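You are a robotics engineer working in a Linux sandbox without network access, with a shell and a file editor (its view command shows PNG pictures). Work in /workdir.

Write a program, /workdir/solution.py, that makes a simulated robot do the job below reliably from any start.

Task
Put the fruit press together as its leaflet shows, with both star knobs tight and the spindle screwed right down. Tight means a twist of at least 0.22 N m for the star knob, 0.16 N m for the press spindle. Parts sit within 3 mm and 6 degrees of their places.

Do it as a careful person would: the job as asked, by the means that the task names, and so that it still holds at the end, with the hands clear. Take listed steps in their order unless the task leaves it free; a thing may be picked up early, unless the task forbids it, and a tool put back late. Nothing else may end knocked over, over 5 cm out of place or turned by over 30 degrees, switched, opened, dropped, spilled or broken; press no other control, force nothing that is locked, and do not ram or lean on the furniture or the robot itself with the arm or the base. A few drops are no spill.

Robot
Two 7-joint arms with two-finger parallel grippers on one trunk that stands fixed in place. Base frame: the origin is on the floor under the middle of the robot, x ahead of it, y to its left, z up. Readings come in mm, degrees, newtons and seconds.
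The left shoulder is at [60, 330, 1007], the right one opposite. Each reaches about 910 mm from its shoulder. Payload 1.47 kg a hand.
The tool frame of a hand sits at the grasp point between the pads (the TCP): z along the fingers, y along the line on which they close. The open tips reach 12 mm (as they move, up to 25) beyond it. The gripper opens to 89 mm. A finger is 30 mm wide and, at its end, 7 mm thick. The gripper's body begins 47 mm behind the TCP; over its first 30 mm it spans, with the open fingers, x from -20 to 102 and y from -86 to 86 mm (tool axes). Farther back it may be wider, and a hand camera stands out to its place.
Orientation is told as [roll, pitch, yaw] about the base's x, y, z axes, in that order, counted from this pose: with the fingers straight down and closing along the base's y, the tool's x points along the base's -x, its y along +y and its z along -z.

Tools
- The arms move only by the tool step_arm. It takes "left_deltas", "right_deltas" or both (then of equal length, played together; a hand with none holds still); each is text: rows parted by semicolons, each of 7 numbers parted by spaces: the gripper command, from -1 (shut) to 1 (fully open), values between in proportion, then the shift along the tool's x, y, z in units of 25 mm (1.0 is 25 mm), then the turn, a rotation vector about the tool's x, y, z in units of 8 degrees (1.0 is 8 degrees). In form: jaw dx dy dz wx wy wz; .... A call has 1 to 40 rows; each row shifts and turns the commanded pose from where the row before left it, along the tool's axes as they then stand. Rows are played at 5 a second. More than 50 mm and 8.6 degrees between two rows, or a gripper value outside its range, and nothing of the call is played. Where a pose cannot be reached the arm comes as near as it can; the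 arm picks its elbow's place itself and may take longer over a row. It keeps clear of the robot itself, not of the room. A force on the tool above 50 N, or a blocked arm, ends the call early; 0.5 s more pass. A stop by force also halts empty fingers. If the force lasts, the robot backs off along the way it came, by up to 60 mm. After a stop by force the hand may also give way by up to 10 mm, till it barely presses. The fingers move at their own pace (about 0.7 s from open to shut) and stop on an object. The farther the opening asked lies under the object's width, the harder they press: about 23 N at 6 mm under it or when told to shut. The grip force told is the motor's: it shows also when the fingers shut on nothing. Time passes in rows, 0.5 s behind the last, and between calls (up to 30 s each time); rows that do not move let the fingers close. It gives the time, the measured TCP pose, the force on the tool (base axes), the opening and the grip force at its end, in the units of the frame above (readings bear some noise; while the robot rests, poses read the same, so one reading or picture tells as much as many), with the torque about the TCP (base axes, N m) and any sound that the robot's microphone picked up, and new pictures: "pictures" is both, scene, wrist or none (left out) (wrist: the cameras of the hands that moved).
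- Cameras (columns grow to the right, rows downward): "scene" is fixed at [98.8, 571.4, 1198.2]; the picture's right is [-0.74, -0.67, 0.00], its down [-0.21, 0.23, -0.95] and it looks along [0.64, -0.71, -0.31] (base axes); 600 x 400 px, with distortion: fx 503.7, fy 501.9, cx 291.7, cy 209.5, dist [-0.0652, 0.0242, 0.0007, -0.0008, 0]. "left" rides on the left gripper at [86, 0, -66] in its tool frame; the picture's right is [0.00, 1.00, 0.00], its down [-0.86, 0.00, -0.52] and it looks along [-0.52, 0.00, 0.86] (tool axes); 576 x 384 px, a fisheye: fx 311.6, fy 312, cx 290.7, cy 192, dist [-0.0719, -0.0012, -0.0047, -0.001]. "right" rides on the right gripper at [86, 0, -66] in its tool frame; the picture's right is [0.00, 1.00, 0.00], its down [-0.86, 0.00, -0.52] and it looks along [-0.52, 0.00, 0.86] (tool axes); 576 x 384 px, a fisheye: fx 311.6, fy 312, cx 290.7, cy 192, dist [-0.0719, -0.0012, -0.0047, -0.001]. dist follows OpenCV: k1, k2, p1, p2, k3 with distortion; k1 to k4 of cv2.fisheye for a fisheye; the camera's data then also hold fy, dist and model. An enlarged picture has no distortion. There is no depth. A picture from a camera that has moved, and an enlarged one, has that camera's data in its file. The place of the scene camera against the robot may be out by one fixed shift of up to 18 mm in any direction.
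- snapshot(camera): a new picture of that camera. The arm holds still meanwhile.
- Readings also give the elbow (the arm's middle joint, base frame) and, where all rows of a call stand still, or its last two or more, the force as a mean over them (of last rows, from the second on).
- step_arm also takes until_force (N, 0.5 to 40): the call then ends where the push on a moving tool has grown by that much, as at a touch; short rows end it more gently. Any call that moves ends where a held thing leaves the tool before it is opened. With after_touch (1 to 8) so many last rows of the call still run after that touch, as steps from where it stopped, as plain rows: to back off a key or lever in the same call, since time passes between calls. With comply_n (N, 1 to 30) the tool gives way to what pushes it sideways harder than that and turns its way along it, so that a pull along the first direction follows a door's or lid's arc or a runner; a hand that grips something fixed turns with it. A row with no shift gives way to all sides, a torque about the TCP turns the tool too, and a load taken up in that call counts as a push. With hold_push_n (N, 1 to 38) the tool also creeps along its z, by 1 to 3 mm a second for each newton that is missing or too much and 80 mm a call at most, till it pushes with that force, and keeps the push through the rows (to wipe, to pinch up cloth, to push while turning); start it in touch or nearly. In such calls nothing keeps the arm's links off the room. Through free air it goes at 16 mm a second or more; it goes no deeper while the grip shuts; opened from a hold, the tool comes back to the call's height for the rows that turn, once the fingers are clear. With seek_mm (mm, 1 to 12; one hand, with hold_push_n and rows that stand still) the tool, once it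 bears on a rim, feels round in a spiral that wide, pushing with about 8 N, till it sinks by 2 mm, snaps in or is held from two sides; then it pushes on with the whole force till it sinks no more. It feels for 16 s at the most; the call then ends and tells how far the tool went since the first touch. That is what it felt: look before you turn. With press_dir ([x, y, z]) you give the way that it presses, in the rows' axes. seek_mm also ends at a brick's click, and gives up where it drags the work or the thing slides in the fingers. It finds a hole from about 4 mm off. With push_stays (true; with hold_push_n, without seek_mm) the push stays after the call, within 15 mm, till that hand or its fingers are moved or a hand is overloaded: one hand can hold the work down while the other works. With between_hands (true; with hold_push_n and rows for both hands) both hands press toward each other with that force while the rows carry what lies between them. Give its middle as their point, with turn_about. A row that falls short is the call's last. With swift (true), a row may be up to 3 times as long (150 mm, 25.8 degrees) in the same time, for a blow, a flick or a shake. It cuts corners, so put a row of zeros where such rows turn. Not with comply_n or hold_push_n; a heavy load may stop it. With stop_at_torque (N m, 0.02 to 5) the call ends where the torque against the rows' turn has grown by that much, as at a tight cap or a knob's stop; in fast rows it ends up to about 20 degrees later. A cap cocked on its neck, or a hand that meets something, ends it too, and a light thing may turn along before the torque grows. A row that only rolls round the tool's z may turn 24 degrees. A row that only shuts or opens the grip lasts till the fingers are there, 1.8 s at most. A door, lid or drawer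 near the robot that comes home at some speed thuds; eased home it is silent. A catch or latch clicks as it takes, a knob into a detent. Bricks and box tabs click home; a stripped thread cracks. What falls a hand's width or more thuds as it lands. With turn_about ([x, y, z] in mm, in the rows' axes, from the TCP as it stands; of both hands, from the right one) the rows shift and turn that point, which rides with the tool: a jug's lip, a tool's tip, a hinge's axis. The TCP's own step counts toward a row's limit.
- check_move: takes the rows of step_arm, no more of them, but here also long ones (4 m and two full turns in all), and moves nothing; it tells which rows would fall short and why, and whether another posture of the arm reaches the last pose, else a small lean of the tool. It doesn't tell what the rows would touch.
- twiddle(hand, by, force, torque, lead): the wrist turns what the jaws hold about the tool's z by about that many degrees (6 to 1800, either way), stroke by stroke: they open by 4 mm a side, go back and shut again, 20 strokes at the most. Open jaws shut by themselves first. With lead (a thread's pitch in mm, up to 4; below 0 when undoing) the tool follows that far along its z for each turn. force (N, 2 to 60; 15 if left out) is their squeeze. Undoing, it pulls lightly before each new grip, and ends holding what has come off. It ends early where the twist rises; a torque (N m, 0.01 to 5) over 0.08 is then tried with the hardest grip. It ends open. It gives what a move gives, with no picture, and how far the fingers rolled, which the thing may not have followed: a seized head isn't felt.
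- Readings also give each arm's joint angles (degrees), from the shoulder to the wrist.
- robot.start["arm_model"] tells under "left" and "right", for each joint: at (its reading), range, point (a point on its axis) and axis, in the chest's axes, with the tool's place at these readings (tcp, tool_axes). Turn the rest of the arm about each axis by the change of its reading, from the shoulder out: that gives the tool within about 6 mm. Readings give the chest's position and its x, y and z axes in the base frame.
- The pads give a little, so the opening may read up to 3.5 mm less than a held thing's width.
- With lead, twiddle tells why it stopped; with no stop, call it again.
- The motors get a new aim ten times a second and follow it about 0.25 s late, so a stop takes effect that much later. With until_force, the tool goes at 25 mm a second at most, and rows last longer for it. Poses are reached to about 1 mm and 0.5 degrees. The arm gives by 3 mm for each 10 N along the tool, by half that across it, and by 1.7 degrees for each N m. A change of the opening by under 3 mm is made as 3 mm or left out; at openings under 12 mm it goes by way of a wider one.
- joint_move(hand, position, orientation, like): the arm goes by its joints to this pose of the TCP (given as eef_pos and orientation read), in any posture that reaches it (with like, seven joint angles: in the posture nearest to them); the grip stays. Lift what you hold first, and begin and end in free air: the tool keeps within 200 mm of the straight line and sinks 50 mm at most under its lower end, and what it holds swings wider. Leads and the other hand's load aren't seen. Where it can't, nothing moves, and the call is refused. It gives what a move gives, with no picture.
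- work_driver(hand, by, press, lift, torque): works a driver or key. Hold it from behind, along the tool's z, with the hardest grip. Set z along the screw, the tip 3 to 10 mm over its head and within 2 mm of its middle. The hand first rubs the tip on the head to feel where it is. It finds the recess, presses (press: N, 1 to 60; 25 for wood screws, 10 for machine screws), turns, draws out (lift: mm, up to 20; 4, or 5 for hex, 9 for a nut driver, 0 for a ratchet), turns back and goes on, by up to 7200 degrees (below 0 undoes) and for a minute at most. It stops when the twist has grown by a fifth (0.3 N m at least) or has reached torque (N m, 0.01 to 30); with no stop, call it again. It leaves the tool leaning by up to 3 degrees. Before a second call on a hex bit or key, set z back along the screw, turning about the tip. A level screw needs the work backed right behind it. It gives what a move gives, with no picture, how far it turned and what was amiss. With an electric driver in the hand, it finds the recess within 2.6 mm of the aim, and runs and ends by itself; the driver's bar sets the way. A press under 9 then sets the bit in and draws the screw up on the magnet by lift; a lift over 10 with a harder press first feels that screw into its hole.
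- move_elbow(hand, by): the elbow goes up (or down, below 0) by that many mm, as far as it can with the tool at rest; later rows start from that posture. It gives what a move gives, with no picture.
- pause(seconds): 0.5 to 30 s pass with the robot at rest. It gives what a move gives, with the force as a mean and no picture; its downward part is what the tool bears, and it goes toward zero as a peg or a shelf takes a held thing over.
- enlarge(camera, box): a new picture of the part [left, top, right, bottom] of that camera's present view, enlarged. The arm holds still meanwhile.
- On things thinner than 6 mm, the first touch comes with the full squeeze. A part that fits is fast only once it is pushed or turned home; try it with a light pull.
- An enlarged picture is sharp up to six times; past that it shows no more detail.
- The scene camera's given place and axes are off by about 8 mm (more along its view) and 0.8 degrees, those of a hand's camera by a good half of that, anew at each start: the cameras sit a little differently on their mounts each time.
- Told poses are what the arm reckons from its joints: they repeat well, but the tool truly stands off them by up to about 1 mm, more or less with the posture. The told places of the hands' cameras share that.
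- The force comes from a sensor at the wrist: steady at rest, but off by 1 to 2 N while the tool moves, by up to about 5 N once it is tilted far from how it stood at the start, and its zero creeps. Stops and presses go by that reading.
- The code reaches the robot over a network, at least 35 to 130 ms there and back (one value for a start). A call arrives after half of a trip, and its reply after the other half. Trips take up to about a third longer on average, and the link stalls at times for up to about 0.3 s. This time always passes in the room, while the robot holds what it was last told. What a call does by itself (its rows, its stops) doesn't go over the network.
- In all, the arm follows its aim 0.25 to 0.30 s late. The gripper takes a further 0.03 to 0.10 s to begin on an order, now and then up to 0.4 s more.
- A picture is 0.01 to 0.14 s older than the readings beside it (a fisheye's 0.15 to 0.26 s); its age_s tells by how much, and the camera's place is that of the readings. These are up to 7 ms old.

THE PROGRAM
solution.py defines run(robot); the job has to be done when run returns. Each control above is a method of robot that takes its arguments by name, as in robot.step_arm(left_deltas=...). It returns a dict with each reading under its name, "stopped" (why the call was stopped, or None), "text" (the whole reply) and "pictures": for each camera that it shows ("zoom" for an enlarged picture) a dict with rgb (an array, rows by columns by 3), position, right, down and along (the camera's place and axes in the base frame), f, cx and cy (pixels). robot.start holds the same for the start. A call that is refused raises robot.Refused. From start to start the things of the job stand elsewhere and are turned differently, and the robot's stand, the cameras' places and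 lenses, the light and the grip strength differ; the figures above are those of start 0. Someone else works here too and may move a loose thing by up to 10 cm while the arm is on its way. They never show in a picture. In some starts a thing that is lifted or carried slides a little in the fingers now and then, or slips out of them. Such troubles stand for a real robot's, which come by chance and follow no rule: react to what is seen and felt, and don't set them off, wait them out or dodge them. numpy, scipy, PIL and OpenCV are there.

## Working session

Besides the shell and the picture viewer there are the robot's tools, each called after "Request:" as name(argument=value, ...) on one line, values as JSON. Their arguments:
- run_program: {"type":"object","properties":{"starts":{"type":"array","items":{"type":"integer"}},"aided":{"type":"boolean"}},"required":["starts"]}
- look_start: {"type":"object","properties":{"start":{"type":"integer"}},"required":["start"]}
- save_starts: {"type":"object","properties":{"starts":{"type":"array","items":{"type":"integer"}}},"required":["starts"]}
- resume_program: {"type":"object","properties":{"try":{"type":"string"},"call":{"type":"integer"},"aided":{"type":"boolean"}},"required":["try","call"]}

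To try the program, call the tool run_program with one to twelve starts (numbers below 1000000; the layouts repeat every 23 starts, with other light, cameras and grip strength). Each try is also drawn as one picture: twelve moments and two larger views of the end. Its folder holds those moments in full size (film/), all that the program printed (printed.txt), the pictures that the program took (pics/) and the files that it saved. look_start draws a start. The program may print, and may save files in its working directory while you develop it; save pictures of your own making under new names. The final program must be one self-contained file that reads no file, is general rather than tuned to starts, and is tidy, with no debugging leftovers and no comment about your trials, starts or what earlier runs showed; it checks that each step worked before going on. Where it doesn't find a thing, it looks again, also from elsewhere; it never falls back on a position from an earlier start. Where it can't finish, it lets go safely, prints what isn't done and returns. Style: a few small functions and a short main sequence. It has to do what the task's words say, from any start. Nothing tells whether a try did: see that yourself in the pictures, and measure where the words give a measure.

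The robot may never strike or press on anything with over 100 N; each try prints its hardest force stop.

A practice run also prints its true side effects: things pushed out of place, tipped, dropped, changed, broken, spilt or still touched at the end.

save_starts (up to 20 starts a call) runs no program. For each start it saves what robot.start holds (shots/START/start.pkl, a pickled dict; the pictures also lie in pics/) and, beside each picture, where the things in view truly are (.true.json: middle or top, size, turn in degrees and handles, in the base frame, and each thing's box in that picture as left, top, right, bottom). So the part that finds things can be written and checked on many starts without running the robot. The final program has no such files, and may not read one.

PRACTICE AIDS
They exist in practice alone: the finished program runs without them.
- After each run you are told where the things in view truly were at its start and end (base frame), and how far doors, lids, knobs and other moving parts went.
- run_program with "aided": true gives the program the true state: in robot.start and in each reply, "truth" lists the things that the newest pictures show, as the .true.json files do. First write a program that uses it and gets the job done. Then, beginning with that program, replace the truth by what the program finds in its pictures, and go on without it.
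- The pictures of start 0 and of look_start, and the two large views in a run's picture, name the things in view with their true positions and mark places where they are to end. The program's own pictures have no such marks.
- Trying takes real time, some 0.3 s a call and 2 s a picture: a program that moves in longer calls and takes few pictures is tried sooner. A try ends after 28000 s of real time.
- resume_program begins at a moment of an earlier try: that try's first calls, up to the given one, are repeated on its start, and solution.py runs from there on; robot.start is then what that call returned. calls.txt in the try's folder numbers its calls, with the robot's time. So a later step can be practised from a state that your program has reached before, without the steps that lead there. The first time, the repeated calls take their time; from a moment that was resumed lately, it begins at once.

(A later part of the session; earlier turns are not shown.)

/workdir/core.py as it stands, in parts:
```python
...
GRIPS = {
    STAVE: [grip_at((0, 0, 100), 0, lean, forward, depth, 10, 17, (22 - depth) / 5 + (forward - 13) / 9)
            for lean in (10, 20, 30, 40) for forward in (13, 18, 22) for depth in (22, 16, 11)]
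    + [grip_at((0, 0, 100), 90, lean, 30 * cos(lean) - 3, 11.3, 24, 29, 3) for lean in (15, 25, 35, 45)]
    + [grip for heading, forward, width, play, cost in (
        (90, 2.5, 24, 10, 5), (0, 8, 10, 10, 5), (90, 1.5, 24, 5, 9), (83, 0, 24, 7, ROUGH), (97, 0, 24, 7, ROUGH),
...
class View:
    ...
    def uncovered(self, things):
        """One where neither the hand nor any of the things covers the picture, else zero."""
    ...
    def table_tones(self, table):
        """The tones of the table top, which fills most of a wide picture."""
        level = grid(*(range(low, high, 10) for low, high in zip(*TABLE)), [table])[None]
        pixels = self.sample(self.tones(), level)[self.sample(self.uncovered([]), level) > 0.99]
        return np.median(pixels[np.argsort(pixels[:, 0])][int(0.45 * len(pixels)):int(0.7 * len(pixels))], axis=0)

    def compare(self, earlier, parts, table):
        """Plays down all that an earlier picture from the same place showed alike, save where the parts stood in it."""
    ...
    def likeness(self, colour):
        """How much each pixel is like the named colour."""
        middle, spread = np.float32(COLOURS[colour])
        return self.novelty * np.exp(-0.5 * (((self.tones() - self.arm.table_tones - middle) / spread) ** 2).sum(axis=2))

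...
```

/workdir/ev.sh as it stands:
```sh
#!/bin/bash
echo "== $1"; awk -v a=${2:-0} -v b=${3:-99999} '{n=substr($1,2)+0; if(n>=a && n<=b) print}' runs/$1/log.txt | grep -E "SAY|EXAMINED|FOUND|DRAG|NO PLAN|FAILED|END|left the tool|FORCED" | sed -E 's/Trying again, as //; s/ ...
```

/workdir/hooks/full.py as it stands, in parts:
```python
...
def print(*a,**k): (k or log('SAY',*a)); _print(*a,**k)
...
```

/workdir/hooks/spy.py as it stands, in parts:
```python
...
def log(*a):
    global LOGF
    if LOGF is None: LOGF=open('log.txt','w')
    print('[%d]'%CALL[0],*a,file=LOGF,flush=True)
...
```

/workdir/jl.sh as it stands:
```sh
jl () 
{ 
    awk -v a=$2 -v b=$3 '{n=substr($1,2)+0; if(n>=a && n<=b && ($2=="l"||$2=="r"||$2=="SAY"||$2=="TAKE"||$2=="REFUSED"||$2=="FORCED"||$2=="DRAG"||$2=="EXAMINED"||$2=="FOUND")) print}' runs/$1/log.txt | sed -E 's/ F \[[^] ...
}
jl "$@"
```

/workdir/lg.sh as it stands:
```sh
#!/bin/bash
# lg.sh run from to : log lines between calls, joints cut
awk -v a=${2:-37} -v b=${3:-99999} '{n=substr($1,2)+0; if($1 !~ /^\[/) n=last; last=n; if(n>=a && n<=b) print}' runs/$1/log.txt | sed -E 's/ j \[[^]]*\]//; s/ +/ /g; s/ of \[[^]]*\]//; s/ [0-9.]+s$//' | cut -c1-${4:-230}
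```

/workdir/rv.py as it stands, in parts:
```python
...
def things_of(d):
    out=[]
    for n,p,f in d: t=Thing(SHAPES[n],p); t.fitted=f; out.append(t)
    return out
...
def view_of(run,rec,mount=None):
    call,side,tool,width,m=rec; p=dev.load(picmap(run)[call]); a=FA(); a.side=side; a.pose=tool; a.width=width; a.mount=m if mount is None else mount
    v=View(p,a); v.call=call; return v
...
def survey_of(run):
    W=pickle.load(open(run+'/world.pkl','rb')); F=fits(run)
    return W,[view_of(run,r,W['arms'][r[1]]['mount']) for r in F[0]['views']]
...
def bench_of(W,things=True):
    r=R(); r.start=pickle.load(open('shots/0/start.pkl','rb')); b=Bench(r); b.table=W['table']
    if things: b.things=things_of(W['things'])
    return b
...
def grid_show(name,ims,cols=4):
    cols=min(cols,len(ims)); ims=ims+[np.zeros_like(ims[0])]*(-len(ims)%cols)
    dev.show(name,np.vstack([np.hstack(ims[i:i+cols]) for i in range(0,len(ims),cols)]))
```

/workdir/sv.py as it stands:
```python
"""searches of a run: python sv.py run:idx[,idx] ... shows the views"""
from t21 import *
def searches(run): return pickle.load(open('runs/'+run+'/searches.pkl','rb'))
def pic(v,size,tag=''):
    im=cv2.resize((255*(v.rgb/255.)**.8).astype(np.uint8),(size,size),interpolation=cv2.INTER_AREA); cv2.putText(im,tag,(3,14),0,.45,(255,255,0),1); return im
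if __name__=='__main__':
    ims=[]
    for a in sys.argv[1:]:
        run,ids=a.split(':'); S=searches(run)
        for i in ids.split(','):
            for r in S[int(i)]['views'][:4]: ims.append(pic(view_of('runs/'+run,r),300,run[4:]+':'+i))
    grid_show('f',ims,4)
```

```bash
cd /workdir; for n in 370 ; do ./lg.sh 018_start7 $((n+1)) $((n+6)) 260 | grep -v "SEARCH\|SAY"; done; for n in 352; do ./lg.sh 018_start8 $((n+1)) $((n+6)) 260| grep -v "SEARCH\|SAY"; done; ./ev.sh 018_start11 | head -50; ./ev.sh 018_start12;  ./ev.sh 018_start13; grep -A12 Traceback runs/018_start11/log.txt | tail -4
```

```text
[371] l t864 14 [619.7 540.6 1078.9] [0.0 25.3 179.8] F [-0.4 -0.6 0.1] T [0.07 -0.07 0.07] w 0.0
[372] l t865 1 [619.7 540.1 1079.9] [0.0 25.3 179.7] F [-0.4 -0.3 0.1] T [0.03 -0.07 0.06] w 0.0
[373] r t870 21 [699.8 14.1 843.7] [0.3 44.9 -151.6] F [-0.3 -0.4 0.1] T [0.09 0.02 0.04] w 0.0
[374] r t873 8 {'until_force': 3} [699.8 16.2 791.6] [0.0 44.9 -151.6] F [-0.8 -0.6 0.8] T [0.09 -0.01 0.01] w 0.0 stopped in row 8 (right hand): the force on the tool changed by as much as was asked; the commanded pose now lies on the row's line, as far along
[375] r t878 22 {'hold_push_n': 4} [569.6 14.8 789.7] [0.0 44.9 -151.6] F [-0.5 -0.3 0.0] T [0.10 -0.02 0.01] w 0.0
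[376] r t879 5 [569.6 14.7 843.8] [-0.1 44.9 -151.6] F [-0.5 -0.2 -0.1] T [0.08 -0.03 0.01] w 0.0
[353] l t792 10 [620.3 540.0 1079.4] [0.1 24.6 -179.9] F [-0.7 -0.2 -0.2] T [0.02 -0.10 0.05] w 0.0
[354] l t794 1 [620.2 539.6 1079.5] [0.0 24.7 -179.9] F [-0.9 0.2 -0.3] T [-0.05 -0.14 0.02] w 0.0
[355] r t799 25 [671.9 245.7 836.7] [0.0 54.6 -116.2] F [0.6 0.1 0.7] T [-0.06 0.09 0.05] w 0.0
[356] r t803 8 {'until_force': 3} [674.0 245.6 782.3] [0.4 55.0 -116.4] F [0.7 0.0 1.2] T [-0.07 0.07 0.03] w 0.0 stopped in row 8 (right hand): the force on the tool changed by as much as was asked; the commanded pose now lies on the row's line, as far along 
[357] r t807 17 {'hold_push_n': 4} [672.7 146.7 782.1] [0.3 55.3 -116.4] F [0.9 1.1 2.7] T [0.00 0.09 0.06] w 0.0
[358] r t808 5 [672.6 146.6 836.8] [0.4 55.2 -116.4] F [0.7 0.3 0.5] T [-0.07 0.09 0.04] w 0.0
== 018_start11
[46] FORCED DROP row 4
[49] SAY the pressing plate slipped
[78] EXAMINED 0.95 [812 190 782] up [0.00 0.00 1.00]
[78] FOUND truth ([813, 190, 782], 0, 55)
[101] FORCED DROP row 7
[104] SAY the sleeve slipped
[133] EXAMINED 0.40 [397 -170 930] up [0.00 1.00 0.00]
[141] EXAMINED 0.33 [460 -93 823] up [0.00 1.00 0.00]
[151] EXAMINED 0.46 [461 468 939] up [0.00 1.00 0.00]
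[161] EXAMINED 0.44 [491 466 936] up [0.00 1.00 0.00]
[191] EXAMINED 0.39 [469 -643 747] up [0.00 1.00 0.00]
[201] EXAMINED 0.46 [466 -731 753] up [0.00 1.00 0.00]
[211] EXAMINED 0.39 [1060 -639 856] up [0.22 -0.90 0.38]
[219] EXAMINED 0.49 [451 -789 936] up [0.00 1.00 0.00]
[219] NOT FOUND truth ([659, -93, 802], 50, -118)
[266] EXAMINED 0.33 [473 -34 773] up [0.00 1.00 0.00]
[276] EXAMINED 0.34 [1066 505 852] up [-0.38 0.64 -0.67]
[286] EXAMINED 0.31 [461 -89 826] up [0.00 1.00 0.00]
[296] EXAMINED 0.59 [508 443 946] up [0.00 0.00 1.00]
[326] EXAMINED 0.41 [482 -610 817] up [0.00 1.00 0.00]
[336] EXAMINED 0.37 [479 298 818] up [0.00 1.00 0.00]
[348] EXAMINED 0.48 [474 -788 936] up [0.00 1.00 0.00]
[356] EXAMINED 0.55 [962 -38 770] up [0.57 0.49 0.66]
[356] NOT FOUND truth ([659, -93, 802], 50, -118)
[356] STEP FAILED sleeves a sleeve could not be found
[362] FORCED DROP row 7
[365] SAY the crossbeam slipped
[396] EXAMINED 0.61 [699 -160 820] up [0.00 1.00 0.00]
[406] EXAMINED 0.87 [696 -94 806] up [0.00 1.00 0.00]
[406] FOUND truth ([703, -106, 803], 90, -90)
[406] NO PLAN for crossbeam [696 -95 807]
[406] STEP FAILED crossbeam a crossbeam could not be brought to its place
[412] FORCED DROP row 9
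[415] SAY the star knob slipped
[448] EXAMINED 0.78 [603 -247 757] up [0.00 1.00 0.00]
[448] FOUND truth
[448] NO PLAN for star knob [603 -247 758]
[448] DRAG star knob from [603 -247 757] by [-65 112 0] to [538 -134 757] right (606 -247 802) lean25 h9 
[486] EXAMINED 0.82 [538 -134 757] up [0.00 1.00 0.00]
[486] FOUND truth
[514] FORCED DROP row 6
[517] SAY the star knob slipped
[548] EXAMINED 0.80 [615 -325 757] up [-0.22 0.98 -0.01]
[548] FOUND truth
[548] NO PLAN for star knob [615 -325 757]
[548] DRAG star knob from [615 -325 757] by [-65 -112 0] to [550 -437 757] right (620 -324 802) lean25 h1 
[583] EXAMINED 0.82 [605 -354 757] up [0.59 0.81 0.00]
[583] FOUND truth
[583] NO PLAN for star knob [605 -354 757]
== 018_start12
[46] FORCED DROP row 8
[49] SAY the pressing plate slipped
[78] EXAMINED 0.88 [799 151 782] up [0.00 0.00 1.00]
[78] FOUND truth ([799, 152, 782], 0, 100)
[101] FORCED DROP row 3
[104] SAY the sleeve slipped
[135] EXAMINED 0.85 [563 -169 750] up [0.00 1.00 0.00]
[135] FOUND truth
[158] FORCED DROP row 7
[161] SAY the sleeve slipped
[190] EXAMINED 0.38 [575 -450 756] up [0.00 1.00 0.00]
[200] EXAMINED 0.48 [864 -759 915] up [0.72 0.57 -0.41]
[210] EXAMINED 0.82 [553 178 750] up [0.00 1.00 0.00]
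[210] FOUND truth ([554, 179, 750], 90, 56)
[220] SAY The posture stays as it is: it found no way there; nothing moved
[221] SAY the left arm fell short
[238] l t516 5 [541 249 796] [0 -23 90]
[238] SAY the sleeve slipped
[269] EXAMINED 0.53 [863 -758 922] up [0.00 1.00 0.00]
[277] EXAMINED 0.43 [461 -583 860] up [0.00 1.00 0.00]
[285] EXAMINED 0.57 [1055 -112 941] up [-0.91 0.41 -0.12]
[293] EXAMINED 0.44 [489 -493 928] up [0.00 1.00 0.00]
[323] EXAMINED 0.60 [469 -787 933] up [-0.48 0.83 -0.27]
[324] SAY the right arm was stopped: stopped in row 11 (right hand): the arm was blocked; the commanded pose is now the measured one
[354] EXAMINED 0.45 [979 -777 830] up [-0.70 0.66 0.27]
[362] EXAMINED 0.59 [888 -773 879] up [0.00 1.00 0.00]
[370] EXAMINED 0.46 [960 -768 875] up [-0.73 0.62 0.30]
[378] EXAMINED 0.50 [880 -788 868] up [0.00 1.00 0.00]
[408] EXAMINED 0.41 [1039 -655 856] up [0.00 0.00 1.00]
[416] EXAMINED 0.45 [471 -698 773] up [0.00 1.00 0.00]
[426] EXAMINED 0.52 [488 -358 938] up [0.00 1.00 0.00]
[436] EXAMINED 0.36 [491 -605 855] up [0.00 1.00 0.00]
[436] NOT FOUND truth ([574, 278, 750], 90, 174)
[436] STEP FAILED sleeves a sleeve could not be found
[442] FORCED DROP row 6
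[445] SAY the crossbeam slipped
[476] EXAMINED 1.00 [585 -32 753] up [0.00 0.00 1.00]
[476] FOUND truth ([586, -32, 754], 0, -95)
[497] FORCED DROP row 9
[500] SAY the star knob slipped
[529] EXAMINED 0.29 [501 -325 933] up [0.00 0.00 1.00]
[539] EXAMINED 0.43 [514 308 935] up [0.59 0.81 0.00]
[549] EXAMINED 0.38 [517 -313 899] up [-0.19 0.96 0.19]
[577] EXAMINED 0.35 [506 -291 939] up [0.59 0.81 0.00]
[587] EXAMINED 0.31 [486 219 864] up [0.00 0.00 1.00]
[599] EXAMINED 0.32 [449 31 853] up [0.00 1.00 0.00]
[607] EXAMINED 0.50 [509 -209 916] up [0.00 0.00 1.00]
[607] NOT FOUND truth
[626] END real 3011 rss 444 cpu 509
== 018_start13
[46] FORCED DROP row 4
[49] SAY the pressing plate slipped
[78] EXAMINED 0.94 [847 201 784] up [0.00 0.00 1.00]
[78] FOUND truth ([847, 202, 782], 0, -169)
[85] SAY the pressing plate was missed
[114] EXAMINED 0.93 [883 255 783] up [0.00 0.00 1.00]
[114] FOUND truth ([884, 256, 783], 0, -169)
[135] FORCED DROP row 8
[138] SAY the sleeve slipped
[167] EXAMINED 0.84 [773 238 770] up [0.00 0.00 1.00]
[167] FOUND truth ([773, 240, 770], 0, 148)
[206] FORCED DROP row 8
[209] SAY the sleeve slipped
[240] EXAMINED 0.40 [978 -735 840] up [-0.66 0.69 0.30]
[248] EXAMINED 0.52 [902 -731 862] up [0.00 1.00 0.00]
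[256] EXAMINED 0.38 [879 39 829] up [0.00 0.00 1.00]
[264] EXAMINED 0.45 [908 -161 766] up [0.00 1.00 0.00]
[294] EXAMINED 0.31 [943 -598 951] up [0.00 0.00 1.00]
[302] EXAMINED 0.56 [1013 -106 921] up [0.00 0.00 1.00]
[310] EXAMINED 0.61 [913 -147 750] up [0.00 1.00 0.00]
[320] EXAMINED 0.60 [959 -20 825] up [-0.10 -0.48 0.87]
[320] FOUND truth
[320] NO PLAN for sleeve [913 -147 750]
[320] STEP FAILED sleeves a sleeve could not be brought to its place
[328] FORCED DROP row 8
[331] SAY the crossbeam slipped
[358] EXAMINED 0.93 [505 16 755] up [0.00 0.00 1.00]
[358] FOUND truth ([506, 17, 754], 0, -77)
[382] FORCED DROP row 8
[385] SAY the star knob slipped
[414] EXAMINED 0.32 [494 342 844] up [0.19 0.59 0.79]
[422] EXAMINED 0.32 [434 413 815] up [-0.06 0.54 -0.84]
[432] EXAMINED 0.45 [515 -286 923] up [0.00 0.00 1.00]
[442] EXAMINED 0.51 [519 306 929] up [0.00 0.00 1.00]
[470] EXAMINED 0.26 [565 289 922] up [0.00 1.00 0.00]
[480] EXAMINED 0.34 [473 231 854] up [0.59 0.81 0.00]
[488] EXAMINED 0.50 [522 437 934] up [0.00 0.00 1.00]
[499] EXAMINED 0.31 [466 -36 943] up [0.00 1.00 0.00]
[499] NOT FOUND truth
[520] END real 2761 rss 453 cpu 422
         ~~~~^^^^^^^^^^^^
  File "solution.py", line 1495, in fit_spindle
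    beam = bench.all(BEAM, fitted=True)[0]
           ~~~~~~~~~~~~~~~~~~~~~~~~~~~~^^^
```

```bash
cd /workdir; sed -n 1,12p t21.py | cut -c1-220; grep -h "GUESS" runs/018_start12/log.txt | awk '$3==8||$3==9||$3==13' | cut -c1-150;  cat > sv2.py <<'E'
"""survey views of a search with likeness: python sv2.py run idx colour"""
from sv import *
def prepared(run,i):
    c=searches(run)[i]; R='runs/'+run; W,first=survey_of(R); b=bench_of(c); arms={}
    for v in first: arms.setdefault(v.arm.side,[]).append(v.table_tones(740))
    views=[view_of(R,r) for r in c['views']]
    for v in views+first: v.arm.table_tones=np.median(arms[v.arm.side],axis=0)
    b.first_views=first; b.first_parts=[t for t in things_of(W['things']) if t.shape in GRIPS]
    return c,b,views
if __name__=='__main__':
    c,b,views=prepared(sys.argv[1],int(sys.argv[2])); ims=[]; print(c['truth'] and c['truth'][0]['centre'])
    for v,e in zip(views,b.first_views): v.compare(e,b.first_parts,b.table)
    for k in map(int,sys.argv[4].split(',')):
        v=views[k]; ims.append(pic(v,330,str(k)))
    for k in map(int,sys.argv[4].split(',')):
        v=views[k]; L=np.dstack([v.likeness(sys.argv[3]),v.novelty*.4,v.uncovered(b.things)*.2]); ims.append(cv2.resize((255*L).clip(0,255).astype(np.uint8),(330,330)))
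    grid_show('f',ims,4)
E
grep -n "SEARCH\|GUESS" runs/018_start12/log.txt | sed -n 7,14p | cut -c1-130
```

```text
"""fallen finder on the cases"""
from rv import *
import sys,time,core
np.set_printoptions(suppress=True,linewidth=200)
WH={}
def views_of(run,recs):
    if run not in WH:
        W,vs=survey_of(run); WH[run]={s:np.median([v.table_tones(740) for v in vs if v.arm.side==s],axis=0) for s in('left','right')}
    vs=[view_of(run,r) for r in recs]
    for v in vs: v.arm.table_tones=WH[run][v.arm.side]
    return vs
def coarse(v,k):
[259] GUESS 8 sleeve 0.89[921 -720 949] 0.84[456 -559 942] 0.84[1039 -141 833]
[269] GUESS 9 sleeve 0.75[950 -774 767] 0.75[903 -774 763] 0.75[969 -768 763]
[311] GUESS 13 sleeve 0.83[514 -731 778] 0.82[1017 -659 898] 0.82[703 -216 896]
251:[162] SEARCH sleeve
262:[180] GUESS 4 sleeve 0.90[541 -445 889] 0.87[921 -721 949] 0.86[552 177 755]
269:[190] GUESS 5 sleeve 0.76[582 -455 747] 0.75[504 -450 767] 0.75[510 -481 766]
277:[200] GUESS 6 sleeve 0.75[950 -774 759] 0.75[957 -769 764] 0.75[972 -773 760]
291:[210] GUESS 7 sleeve 0.86[551 177 755] 0.85[551 177 756] 0.85[551 177 756]
350:[239] SEARCH sleeve
363:[259] GUESS 8 sleeve 0.89[921 -720 949] 0.84[456 -559 942] 0.84[1039 -141 833]
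370:[269] GUESS 9 sleeve 0.75[950 -774 767] 0.75[903 -774 763] 0.75[969 -768 763]
```

```bash
cd /workdir; python sv2.py 018_start12 8 steel 0,1,5,6
```

```text
[574.0, 278.0, 750.0]
```

View /workdir/tmp/f.png

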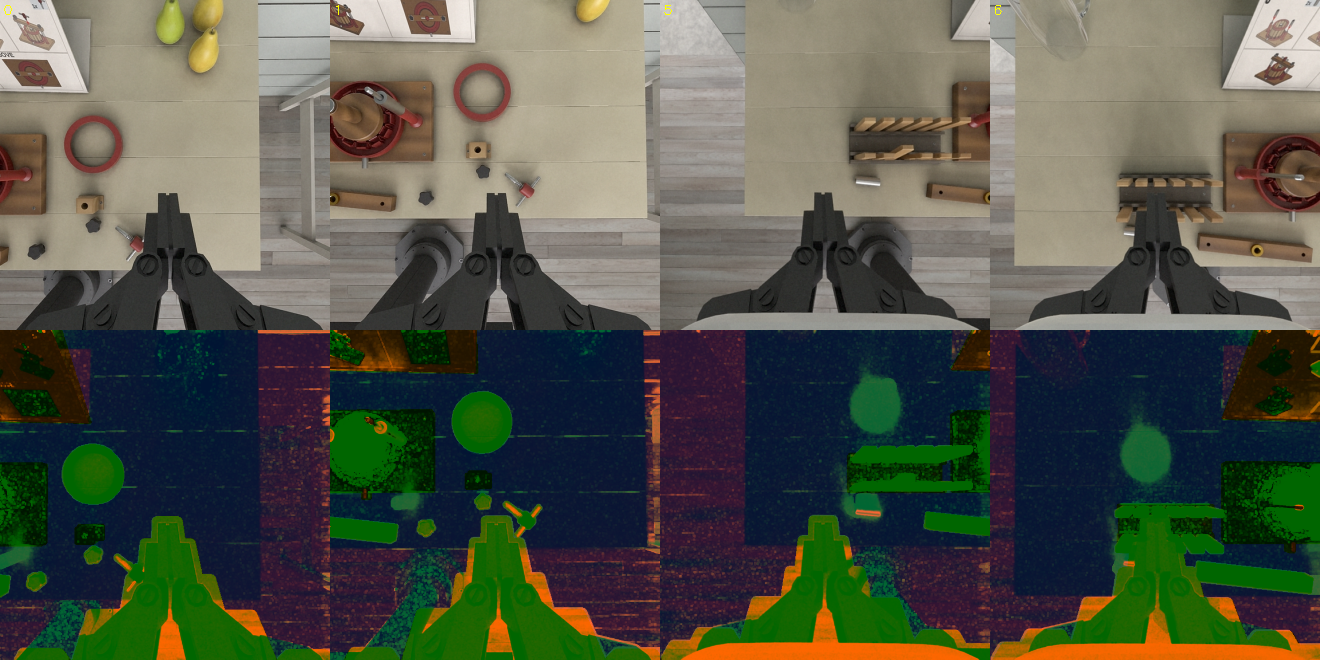

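```bash
cd /workdir; ./jl.sh 018_start13 200 209 150 | grep -v SAY; ./jl.sh 018_start13 376 385 150 | grep -v SAY; ./jl.sh 018_start12 492 500 150| grep -v SAY; python - <<'E'
from sv import *
ims=[]
for run,i in (('018_start13',-5),('018_start11',2)):
    S=[s for s in searches(run) if len(s['views'])==8]; c=S[-2] if i<0 else S[i]; print(c['shape'])
    for k in (1,3,2): ims.append(pic(view_of('runs/'+run,c['views'][k]),430,run+str(k)))
grid_show('f',ims,3)
E
```

```text
[200] r t398 1 [620 -540 1081] [-0 24 179] w 38 j [-37 6 14 100 10 52 -28]
[201] l t400 8 [569 385 856] [0 30 129] w 37 j [-28 12 15 128 44 36 -100]
[203] l t402 4 [569 386 842] [-0 29 129] w 37 j [-28 13 15 128 45 34 -101]
[204] l t404 7 {'until_force': 6} [568 385 801] [-0 29 129] w 37 j [-28 19 16 128 49 29 -107]
[205] l t406 1 [568 385 801] [-0 29 129] w 21 j [-28 19 16 128 49 29 -107]
[206] l t407 5 [568 386 826] [-0 29 129] w 21 j [-28 16 15 128 46 32 -103]
[206] FORCED DROP row 8
[207] l t411 14 [624 263 935] [0 30 131] w 28 j [-17 10 19 119 34 36 -72]
[208] l t412 1 [610 279 968] [0 30 131] w 28 j [-18 4 18 119 34 41 -72]
[209] l t413 1 [611 279 969] [0 30 131] w 0 j [-18 4 18 119 34 41 -72]
[376] l t797 1 [619 540 1080] [0 25 -179] w 51 j [-28 6 5 100 12 52 -29]
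[377] l t802 22 [530 -246 829] [0 19 135] w 45 j [35 53 24 71 -31 42 23]
[379] l t804 4 [531 -245 814] [0 20 134] w 45 j [35 54 24 72 -32 39 22]
[380] l t806 6 {'until_force': 6} [530 -246 773] [0 20 135] w 45 j [36 58 22 71 -33 36 24]
[381] l t808 1 [531 -246 773] [-0 20 135] w 33 j [37 58 22 71 -33 36 24]
[382] l t809 5 [531 -245 798] [-0 20 135] w 33 j [36 56 22 72 -32 38 24]
[382] FORCED DROP row 8
[383] l t813 14 [640 -90 883] [0 20 165] w 40 j [26 42 17 78 -27 45 38] heard: thud
[384] l t815 1 [626 -87 920] [0 20 165] w 40 j [25 37 18 80 -25 48 38]
[385] l t817 1 [627 -87 920] [-0 19 165] w 0 j [25 37 18 80 -25 48 37]
[492] r t1095 12 [536 -252 829] [-0 29 -84] w 46 j [-32 20 32 122 26 48 -116] stops so far: 1
[494] r t1097 4 [538 -252 812] [0 29 -84] w 46 j [-32 23 32 122 26 45 -116] stops so far: 1
[495] r t1099 6 {'until_force': 6} [537 -252 773] [0 29 -84] w 46 j [-30 28 31 123 25 40 -118] stops so far: 1
[496] r t1100 1 [537 -252 774] [0 29 -83] w 33 j [-31 28 31 122 25 40 -118] stops so far: 1
[497] r t1102 5 [537 -252 798] [0 29 -83] w 33 j [-31 25 32 122 25 43 -117] stops so far: 1
[497] FORCED DROP row 9
[498] r t1107 15 [632 -132 913] [0 29 -100] w 40 j [-15 24 30 104 22 45 -82] heard: thud, thud stops so far: 1
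[499] r t1108 1 [628 -151 946] [0 29 -100] w 40 j [-18 21 30 103 23 50 -83] stops so far: 1
[500] r t1109 1 [628 -152 947] [-0 30 -100] w 0 j [-18 21 30 103 23 50 -83] stops so far: 1
star knob
sleeve
```

View /workdir/tmp/f.png

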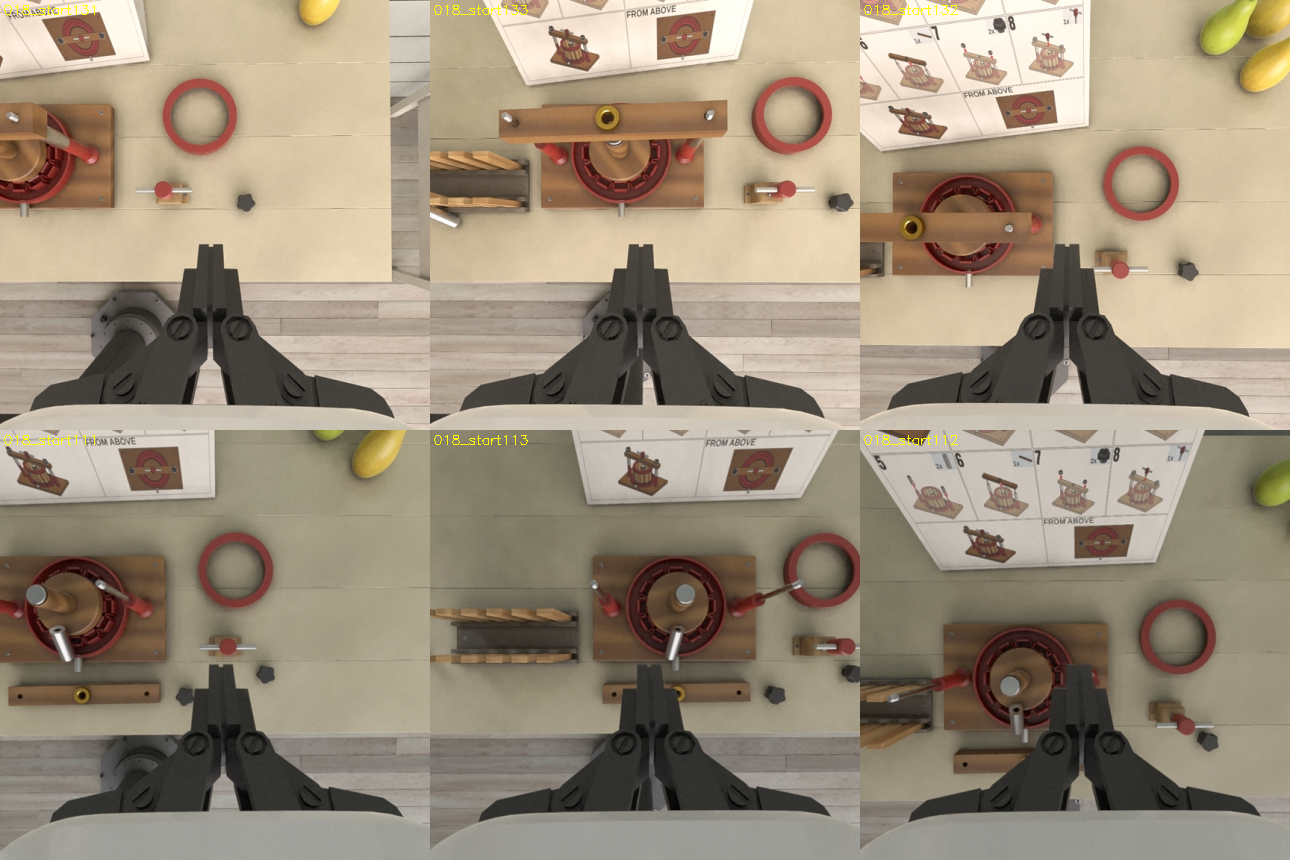

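```bash
cd /workdir; python - <<'E'
from sv import *
run='018_start13'; S=[s for s in searches(run) if len(s['views'])==8]; c=S[-2]
grid_show('f',[pic(view_of('runs/'+run,c['views'][k]),400,str(k)) for k in (7,6,5)],3)
E
./lg.sh 018_start7 214 241 150 | grep -v "truth-fit\|pics [0-9]* 4" | sed -E 's/ T \[[^]]*\]//' | tail -32
```

```text
[214] FOUND truth ([743.0, -153.0, 789.0], 77, 150.0)
[214] REFUSING PLAN
[214] planned in
[214] TAKE stave r g19 w10 take (634 160 858) lean30 h90 c1.5 | put (771 -191 894) lean30 h60 c5.5 gap14 
[215] r t470 11 [634.0 158.7 911.4] [-0.1 30.0 -90.1] F [-0.2 -0.1 0.4] w 16.8
[216] fit stave pics 216 1 at [634.4 172.8 745.4] step [0.4 0.9 0.0 0.0 0.0 -0.1] score 0.99 share 0.89
[217] r t473 4 [634.0 160.1 898.9] [-0.1 30.0 -90.1] F [-0.1 -0.4 0.1] w 16.8
[218] r t475 7 {'until_force': 6} [635.0 160.9 858.3] [0.1 29.6 -89.9] F [0.0 -0.4 0.4] w 16.8
[219] r t476 1 [635.1 160.9 858.4] [0.1 29.6 -89.9] F [0.0 -0.2 0.4] w 10.1
[220] r t478 5 [635.3 160.8 884.0] [0.1 29.6 -89.9] F [0.0 -0.3 -0.2] w 10.1
[221] r t483 21 [772.1 -190.9 1004.2] [-0.1 29.7 -119.9] F [-0.1 -0.8 0.1] w 10.1
[222] fit stave pics 222 1 at [778.1 -179.3 891.4] step [0.7 -0.3 0.4 0.1 0.1 0.0] score 0.93 share 0.69
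[223] fit base pics 223 1 at [725.2 -150.4 740.2] step [-0.1 -0.0 0.0 0.0 0.0 0.1] score 0.94 share 0.66
[224] r t484 2 [771.4 -191.2 1003.9] [-0.2 29.7 -119.9] F [-0.3 -0.5 -0.2] w 10.1
[225] r t488 13 {'until_force': 6} [771.3 -191.7 921.2] [0.7 29.6 -119.6] F [-0.1 -0.4 1.5] w 10.1 stopped in row 13 (right hand): 
[226] r t500 1 {'hold_push_n': 6, 'seek_mm': 4} [776.1 -189.8 916.2] [2.4 30.3 -118.8] F [0.0 -0.1 1.4] w 10.5 the right tool wen
[227] r t503 10 [776.2 -189.4 1005.5] [2.4 30.2 -118.8] F [-0.3 -0.4 -0.1] w 10.1
[228] r t504 2 [771.3 -192.1 1007.0] [0.1 29.4 -119.9] F [-0.4 -0.5 -0.1] w 10.1
[229] fit stave pics 229 1 at [781.8 -174.5 895.6] step [-0.8 -0.1 -0.6 -0.4 4.6 -0.1] score 0.63 share 0.73
[230] fit base pics 230 1 at [725.2 -150.7 740.2] step [-0.1 -0.3 0.0 0.0 0.0 0.0] score 0.93 share 0.66
[231] r t505 2 [771.5 -191.1 1007.6] [-0.7 25.0 -120.3] F [0.2 -0.2 -0.1] w 10.1
[232] r t510 13 {'until_force': 6} [772.5 -191.0 921.6] [0.1 24.9 -120.0] F [-0.3 -0.1 1.3] w 10.1 stopped in row 13 (right hand)
[233] r t522 1 {'hold_push_n': 6, 'seek_mm': 6} [774.6 -197.5 916.3] [0.9 25.4 -119.5] F [0.9 -0.1 1.3] w 10.5 the right tool wen
[234] r t525 10 [774.3 -196.6 1006.2] [0.7 25.3 -119.5] F [-0.2 -0.3 0.0] w 10.1
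[235] r t526 2 [771.8 -190.6 1005.7] [-0.1 25.0 -119.8] F [-0.4 0.0 0.1] w 10.1
[236] fit stave pics 236 1 at [777.3 -185.1 892.2] step [-0.3 0.5 0.4 -0.8 -2.2 -0.2] score 0.82 share 0.71
[237] fit base pics 237 1 at [724.8 -150.8 740.2] step [-0.5 -0.4 0.0 0.0 0.0 0.1] score 0.96 share 0.63
[238] r t527 2 [770.9 -191.5 1005.4] [-1.3 26.8 -120.4] F [0.1 -0.6 0.1] w 10.1
[239] r t532 13 {'until_force': 6} [772.2 -190.7 921.5] [-0.7 27.3 -120.3] F [0.3 -0.7 1.5] w 10.5 stopped in row 13 (right hand):
[240] r t549 1 {'hold_push_n': 6, 'seek_mm': 9} [772.9 -184.4 919.9] [-0.8 27.8 -120.2] F [0.8 -0.1 5.5] w 10.1 the right tool we
[241] r t552 10 [772.5 -183.8 1001.3] [-1.2 27.2 -120.3] F [-0.2 -0.1 0.0] w 10.1
[241] SAY Trying again, as the stave does not go in
```

View /workdir/tmp/f.png

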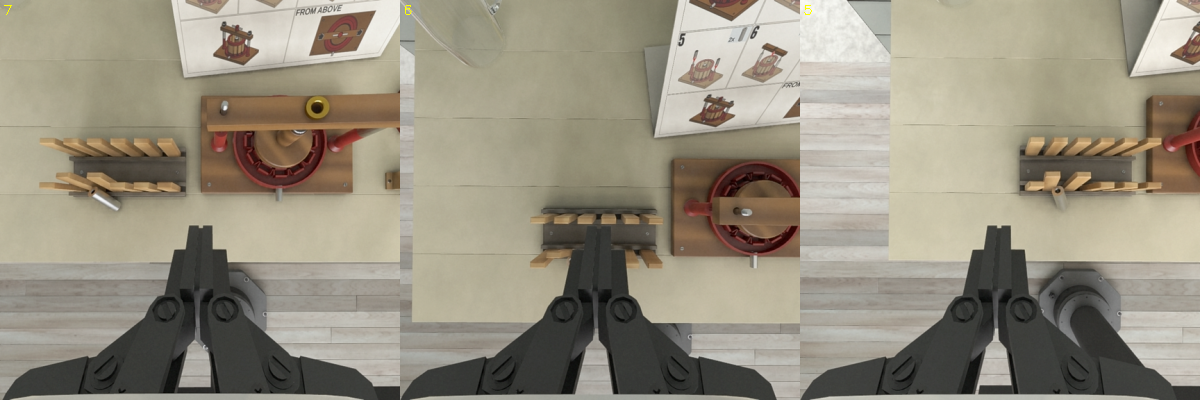

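```bash
cd /workdir; cat > mk_searches.py <<'E'
"""index of recorded first-round searches -> tmp/searches.json"""
import glob,re,json,pickle,os,numpy as np
out=[]
MANUAL={'018_start13:209':[620,283,775]}
for f in sorted(glob.glob('runs/01[89]_*/log.txt')+glob.glob('runs/0[2-9]*/log.txt')):
    run=f.split('/')[1]; last=None; cur=None
    for l in open(f):
        m=re.match(r'\[(\d+)\] +[lr] t\d+ \d+ (?:\{.*?\} )?\[([^]]*)\]',l)
        if m: pos=[float(x) for x in m.group(2).split()]
        if 'SAY Trying' in l: last=pos; why=l.split('as the ')[-1].strip(); n0=int(l[1:l.index(']')])
        if '] SEARCH' in l: cur=dict(run=run,call=n0,near=last,why=why,idx=None,shape=l.split('SEARCH ')[1].strip(),ex=[])
        m=re.match(r'\[\d+\] GUESS (\d+)',l)
        if m and cur:
            if cur['idx'] is None: cur['idx']=int(m.group(1))
            g=int(m.group(1))
        m=re.match(r'\[\d+\] EXAMINED ([\d.]+) \[([^]]*)\]',l)
        if m and cur: cur['ex'].append((float(m.group(1)),[float(x) for x in m.group(2).split()],g))
        if re.match(r'\[\d+\] (NOT )?FOUND',l) and cur:
            tr=[t[0] for t in eval('['+l.split('truth')[1].strip().replace(') (','),(')+']')]
            if not tr and cur['ex'] and max(cur['ex'])[0]>.66 and cur['shape']!='spindle': tr=[max(cur['ex'])[1]]
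            k='%s:%d'%(run,cur['call'])
            cur['truth']=[MANUAL[k]] if k in MANUAL else tr; out.append(cur); cur=None
json.dump(out,open('tmp/searches.json','w'))
print(len(out))
for c in out:
    if c['truth'] and 'drawn' not in c['why']: print(c['run'][4:],c['call'],c['shape'][-5:],c['why'][-22:],'d %.0f'%min(np.hypot(*(np.array(t[:2])-c['near'][:2])) for t in c['truth']),'z',c['near'][2])
E
python mk_searches.py | awk '{printf "%s | ", $0} NR%2==1{print ""}' | sed 's/ out of the fingers//g'
```

```text
69 | 
start10 79 stave ped d 88 z 858.4 | start10 168 stave ped d 85 z 852.7 | 
start10 256 stave ped d 79 z 853.1 | start10 326 stave ve is not where it was d 310 z 874.7 | 
start10 372 stave ve is not where it was d 310 z 874.7 | start10 443 stave ped d 47 z 853.8 | 
start10 496 stave stave was missed d 70 z 853.7 | start11 49 plate ped d 56 z 823.8 | 
start11 104 leeve ped d 75 z 801.3 | start11 104 leeve ped d 75 z 801.3 | 
start11 365 sbeam ped d 139 z 772.4 | start11 415  knob ped d 206 z 772.4 | 
start11 517  knob ped d 74 z 773.2 | start12 49 plate ped d 112 z 823.4 | 
start12 104 leeve ped d 45 z 800.9 | start12 161 leeve ped d 129 z 800.6 | 
start12 324 leeve s now the measured one d 44 z 771.4 | start12 445 sbeam ped d 51 z 772.0 | 
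start13 49 plate ped d 68 z 824.2 | start13 85 plate ssing plate was missed d 68 z 826.0 | 
start13 138 leeve ped d 151 z 801.9 | start13 209 leeve ped d 115 z 801.4 | 
start13 331 sbeam ped d 55 z 773.0 | start15 291 sbeam crossbeam was missed d 77 z 788.0 | 
start16 94 stave ped d 80 z 863.1 | start16 241 stave ped d 83 z 851.7 | 
start16 310 stave ped d 58 z 852.3 | start16 382 hoop ped d 101 z 773.5 | 
start2 61 stave ped d 403 z 858.7 | start2 176 stave ped d 9 z 862.5 | 
start5 75 stave ped d 13 z 856.8 | start5 266 hoop ped d 81 z 772.6 | 
start5 471  knob ob is not where it was d 271 z 954.2 | start5 539  knob ped d 94 z 773.0 | 
start5 610  knob ped d 93 z 770.6 | start7 47 stave ped d 66 z 862.9 | 
start7 185 stave ped d 296 z 862.7 | start7 273 stave ped d 188 z 852.4 | 
start8 79 stave ped d 170 z 857.4 | start8 235 stave ped d 42 z 861.5 | 
start8 288 stave stave was missed d 47 z 794.3 | start8 536 stave ped d 198 z 852.8 | 
start9 47 stave ped d 31 z 864.2 | 
```

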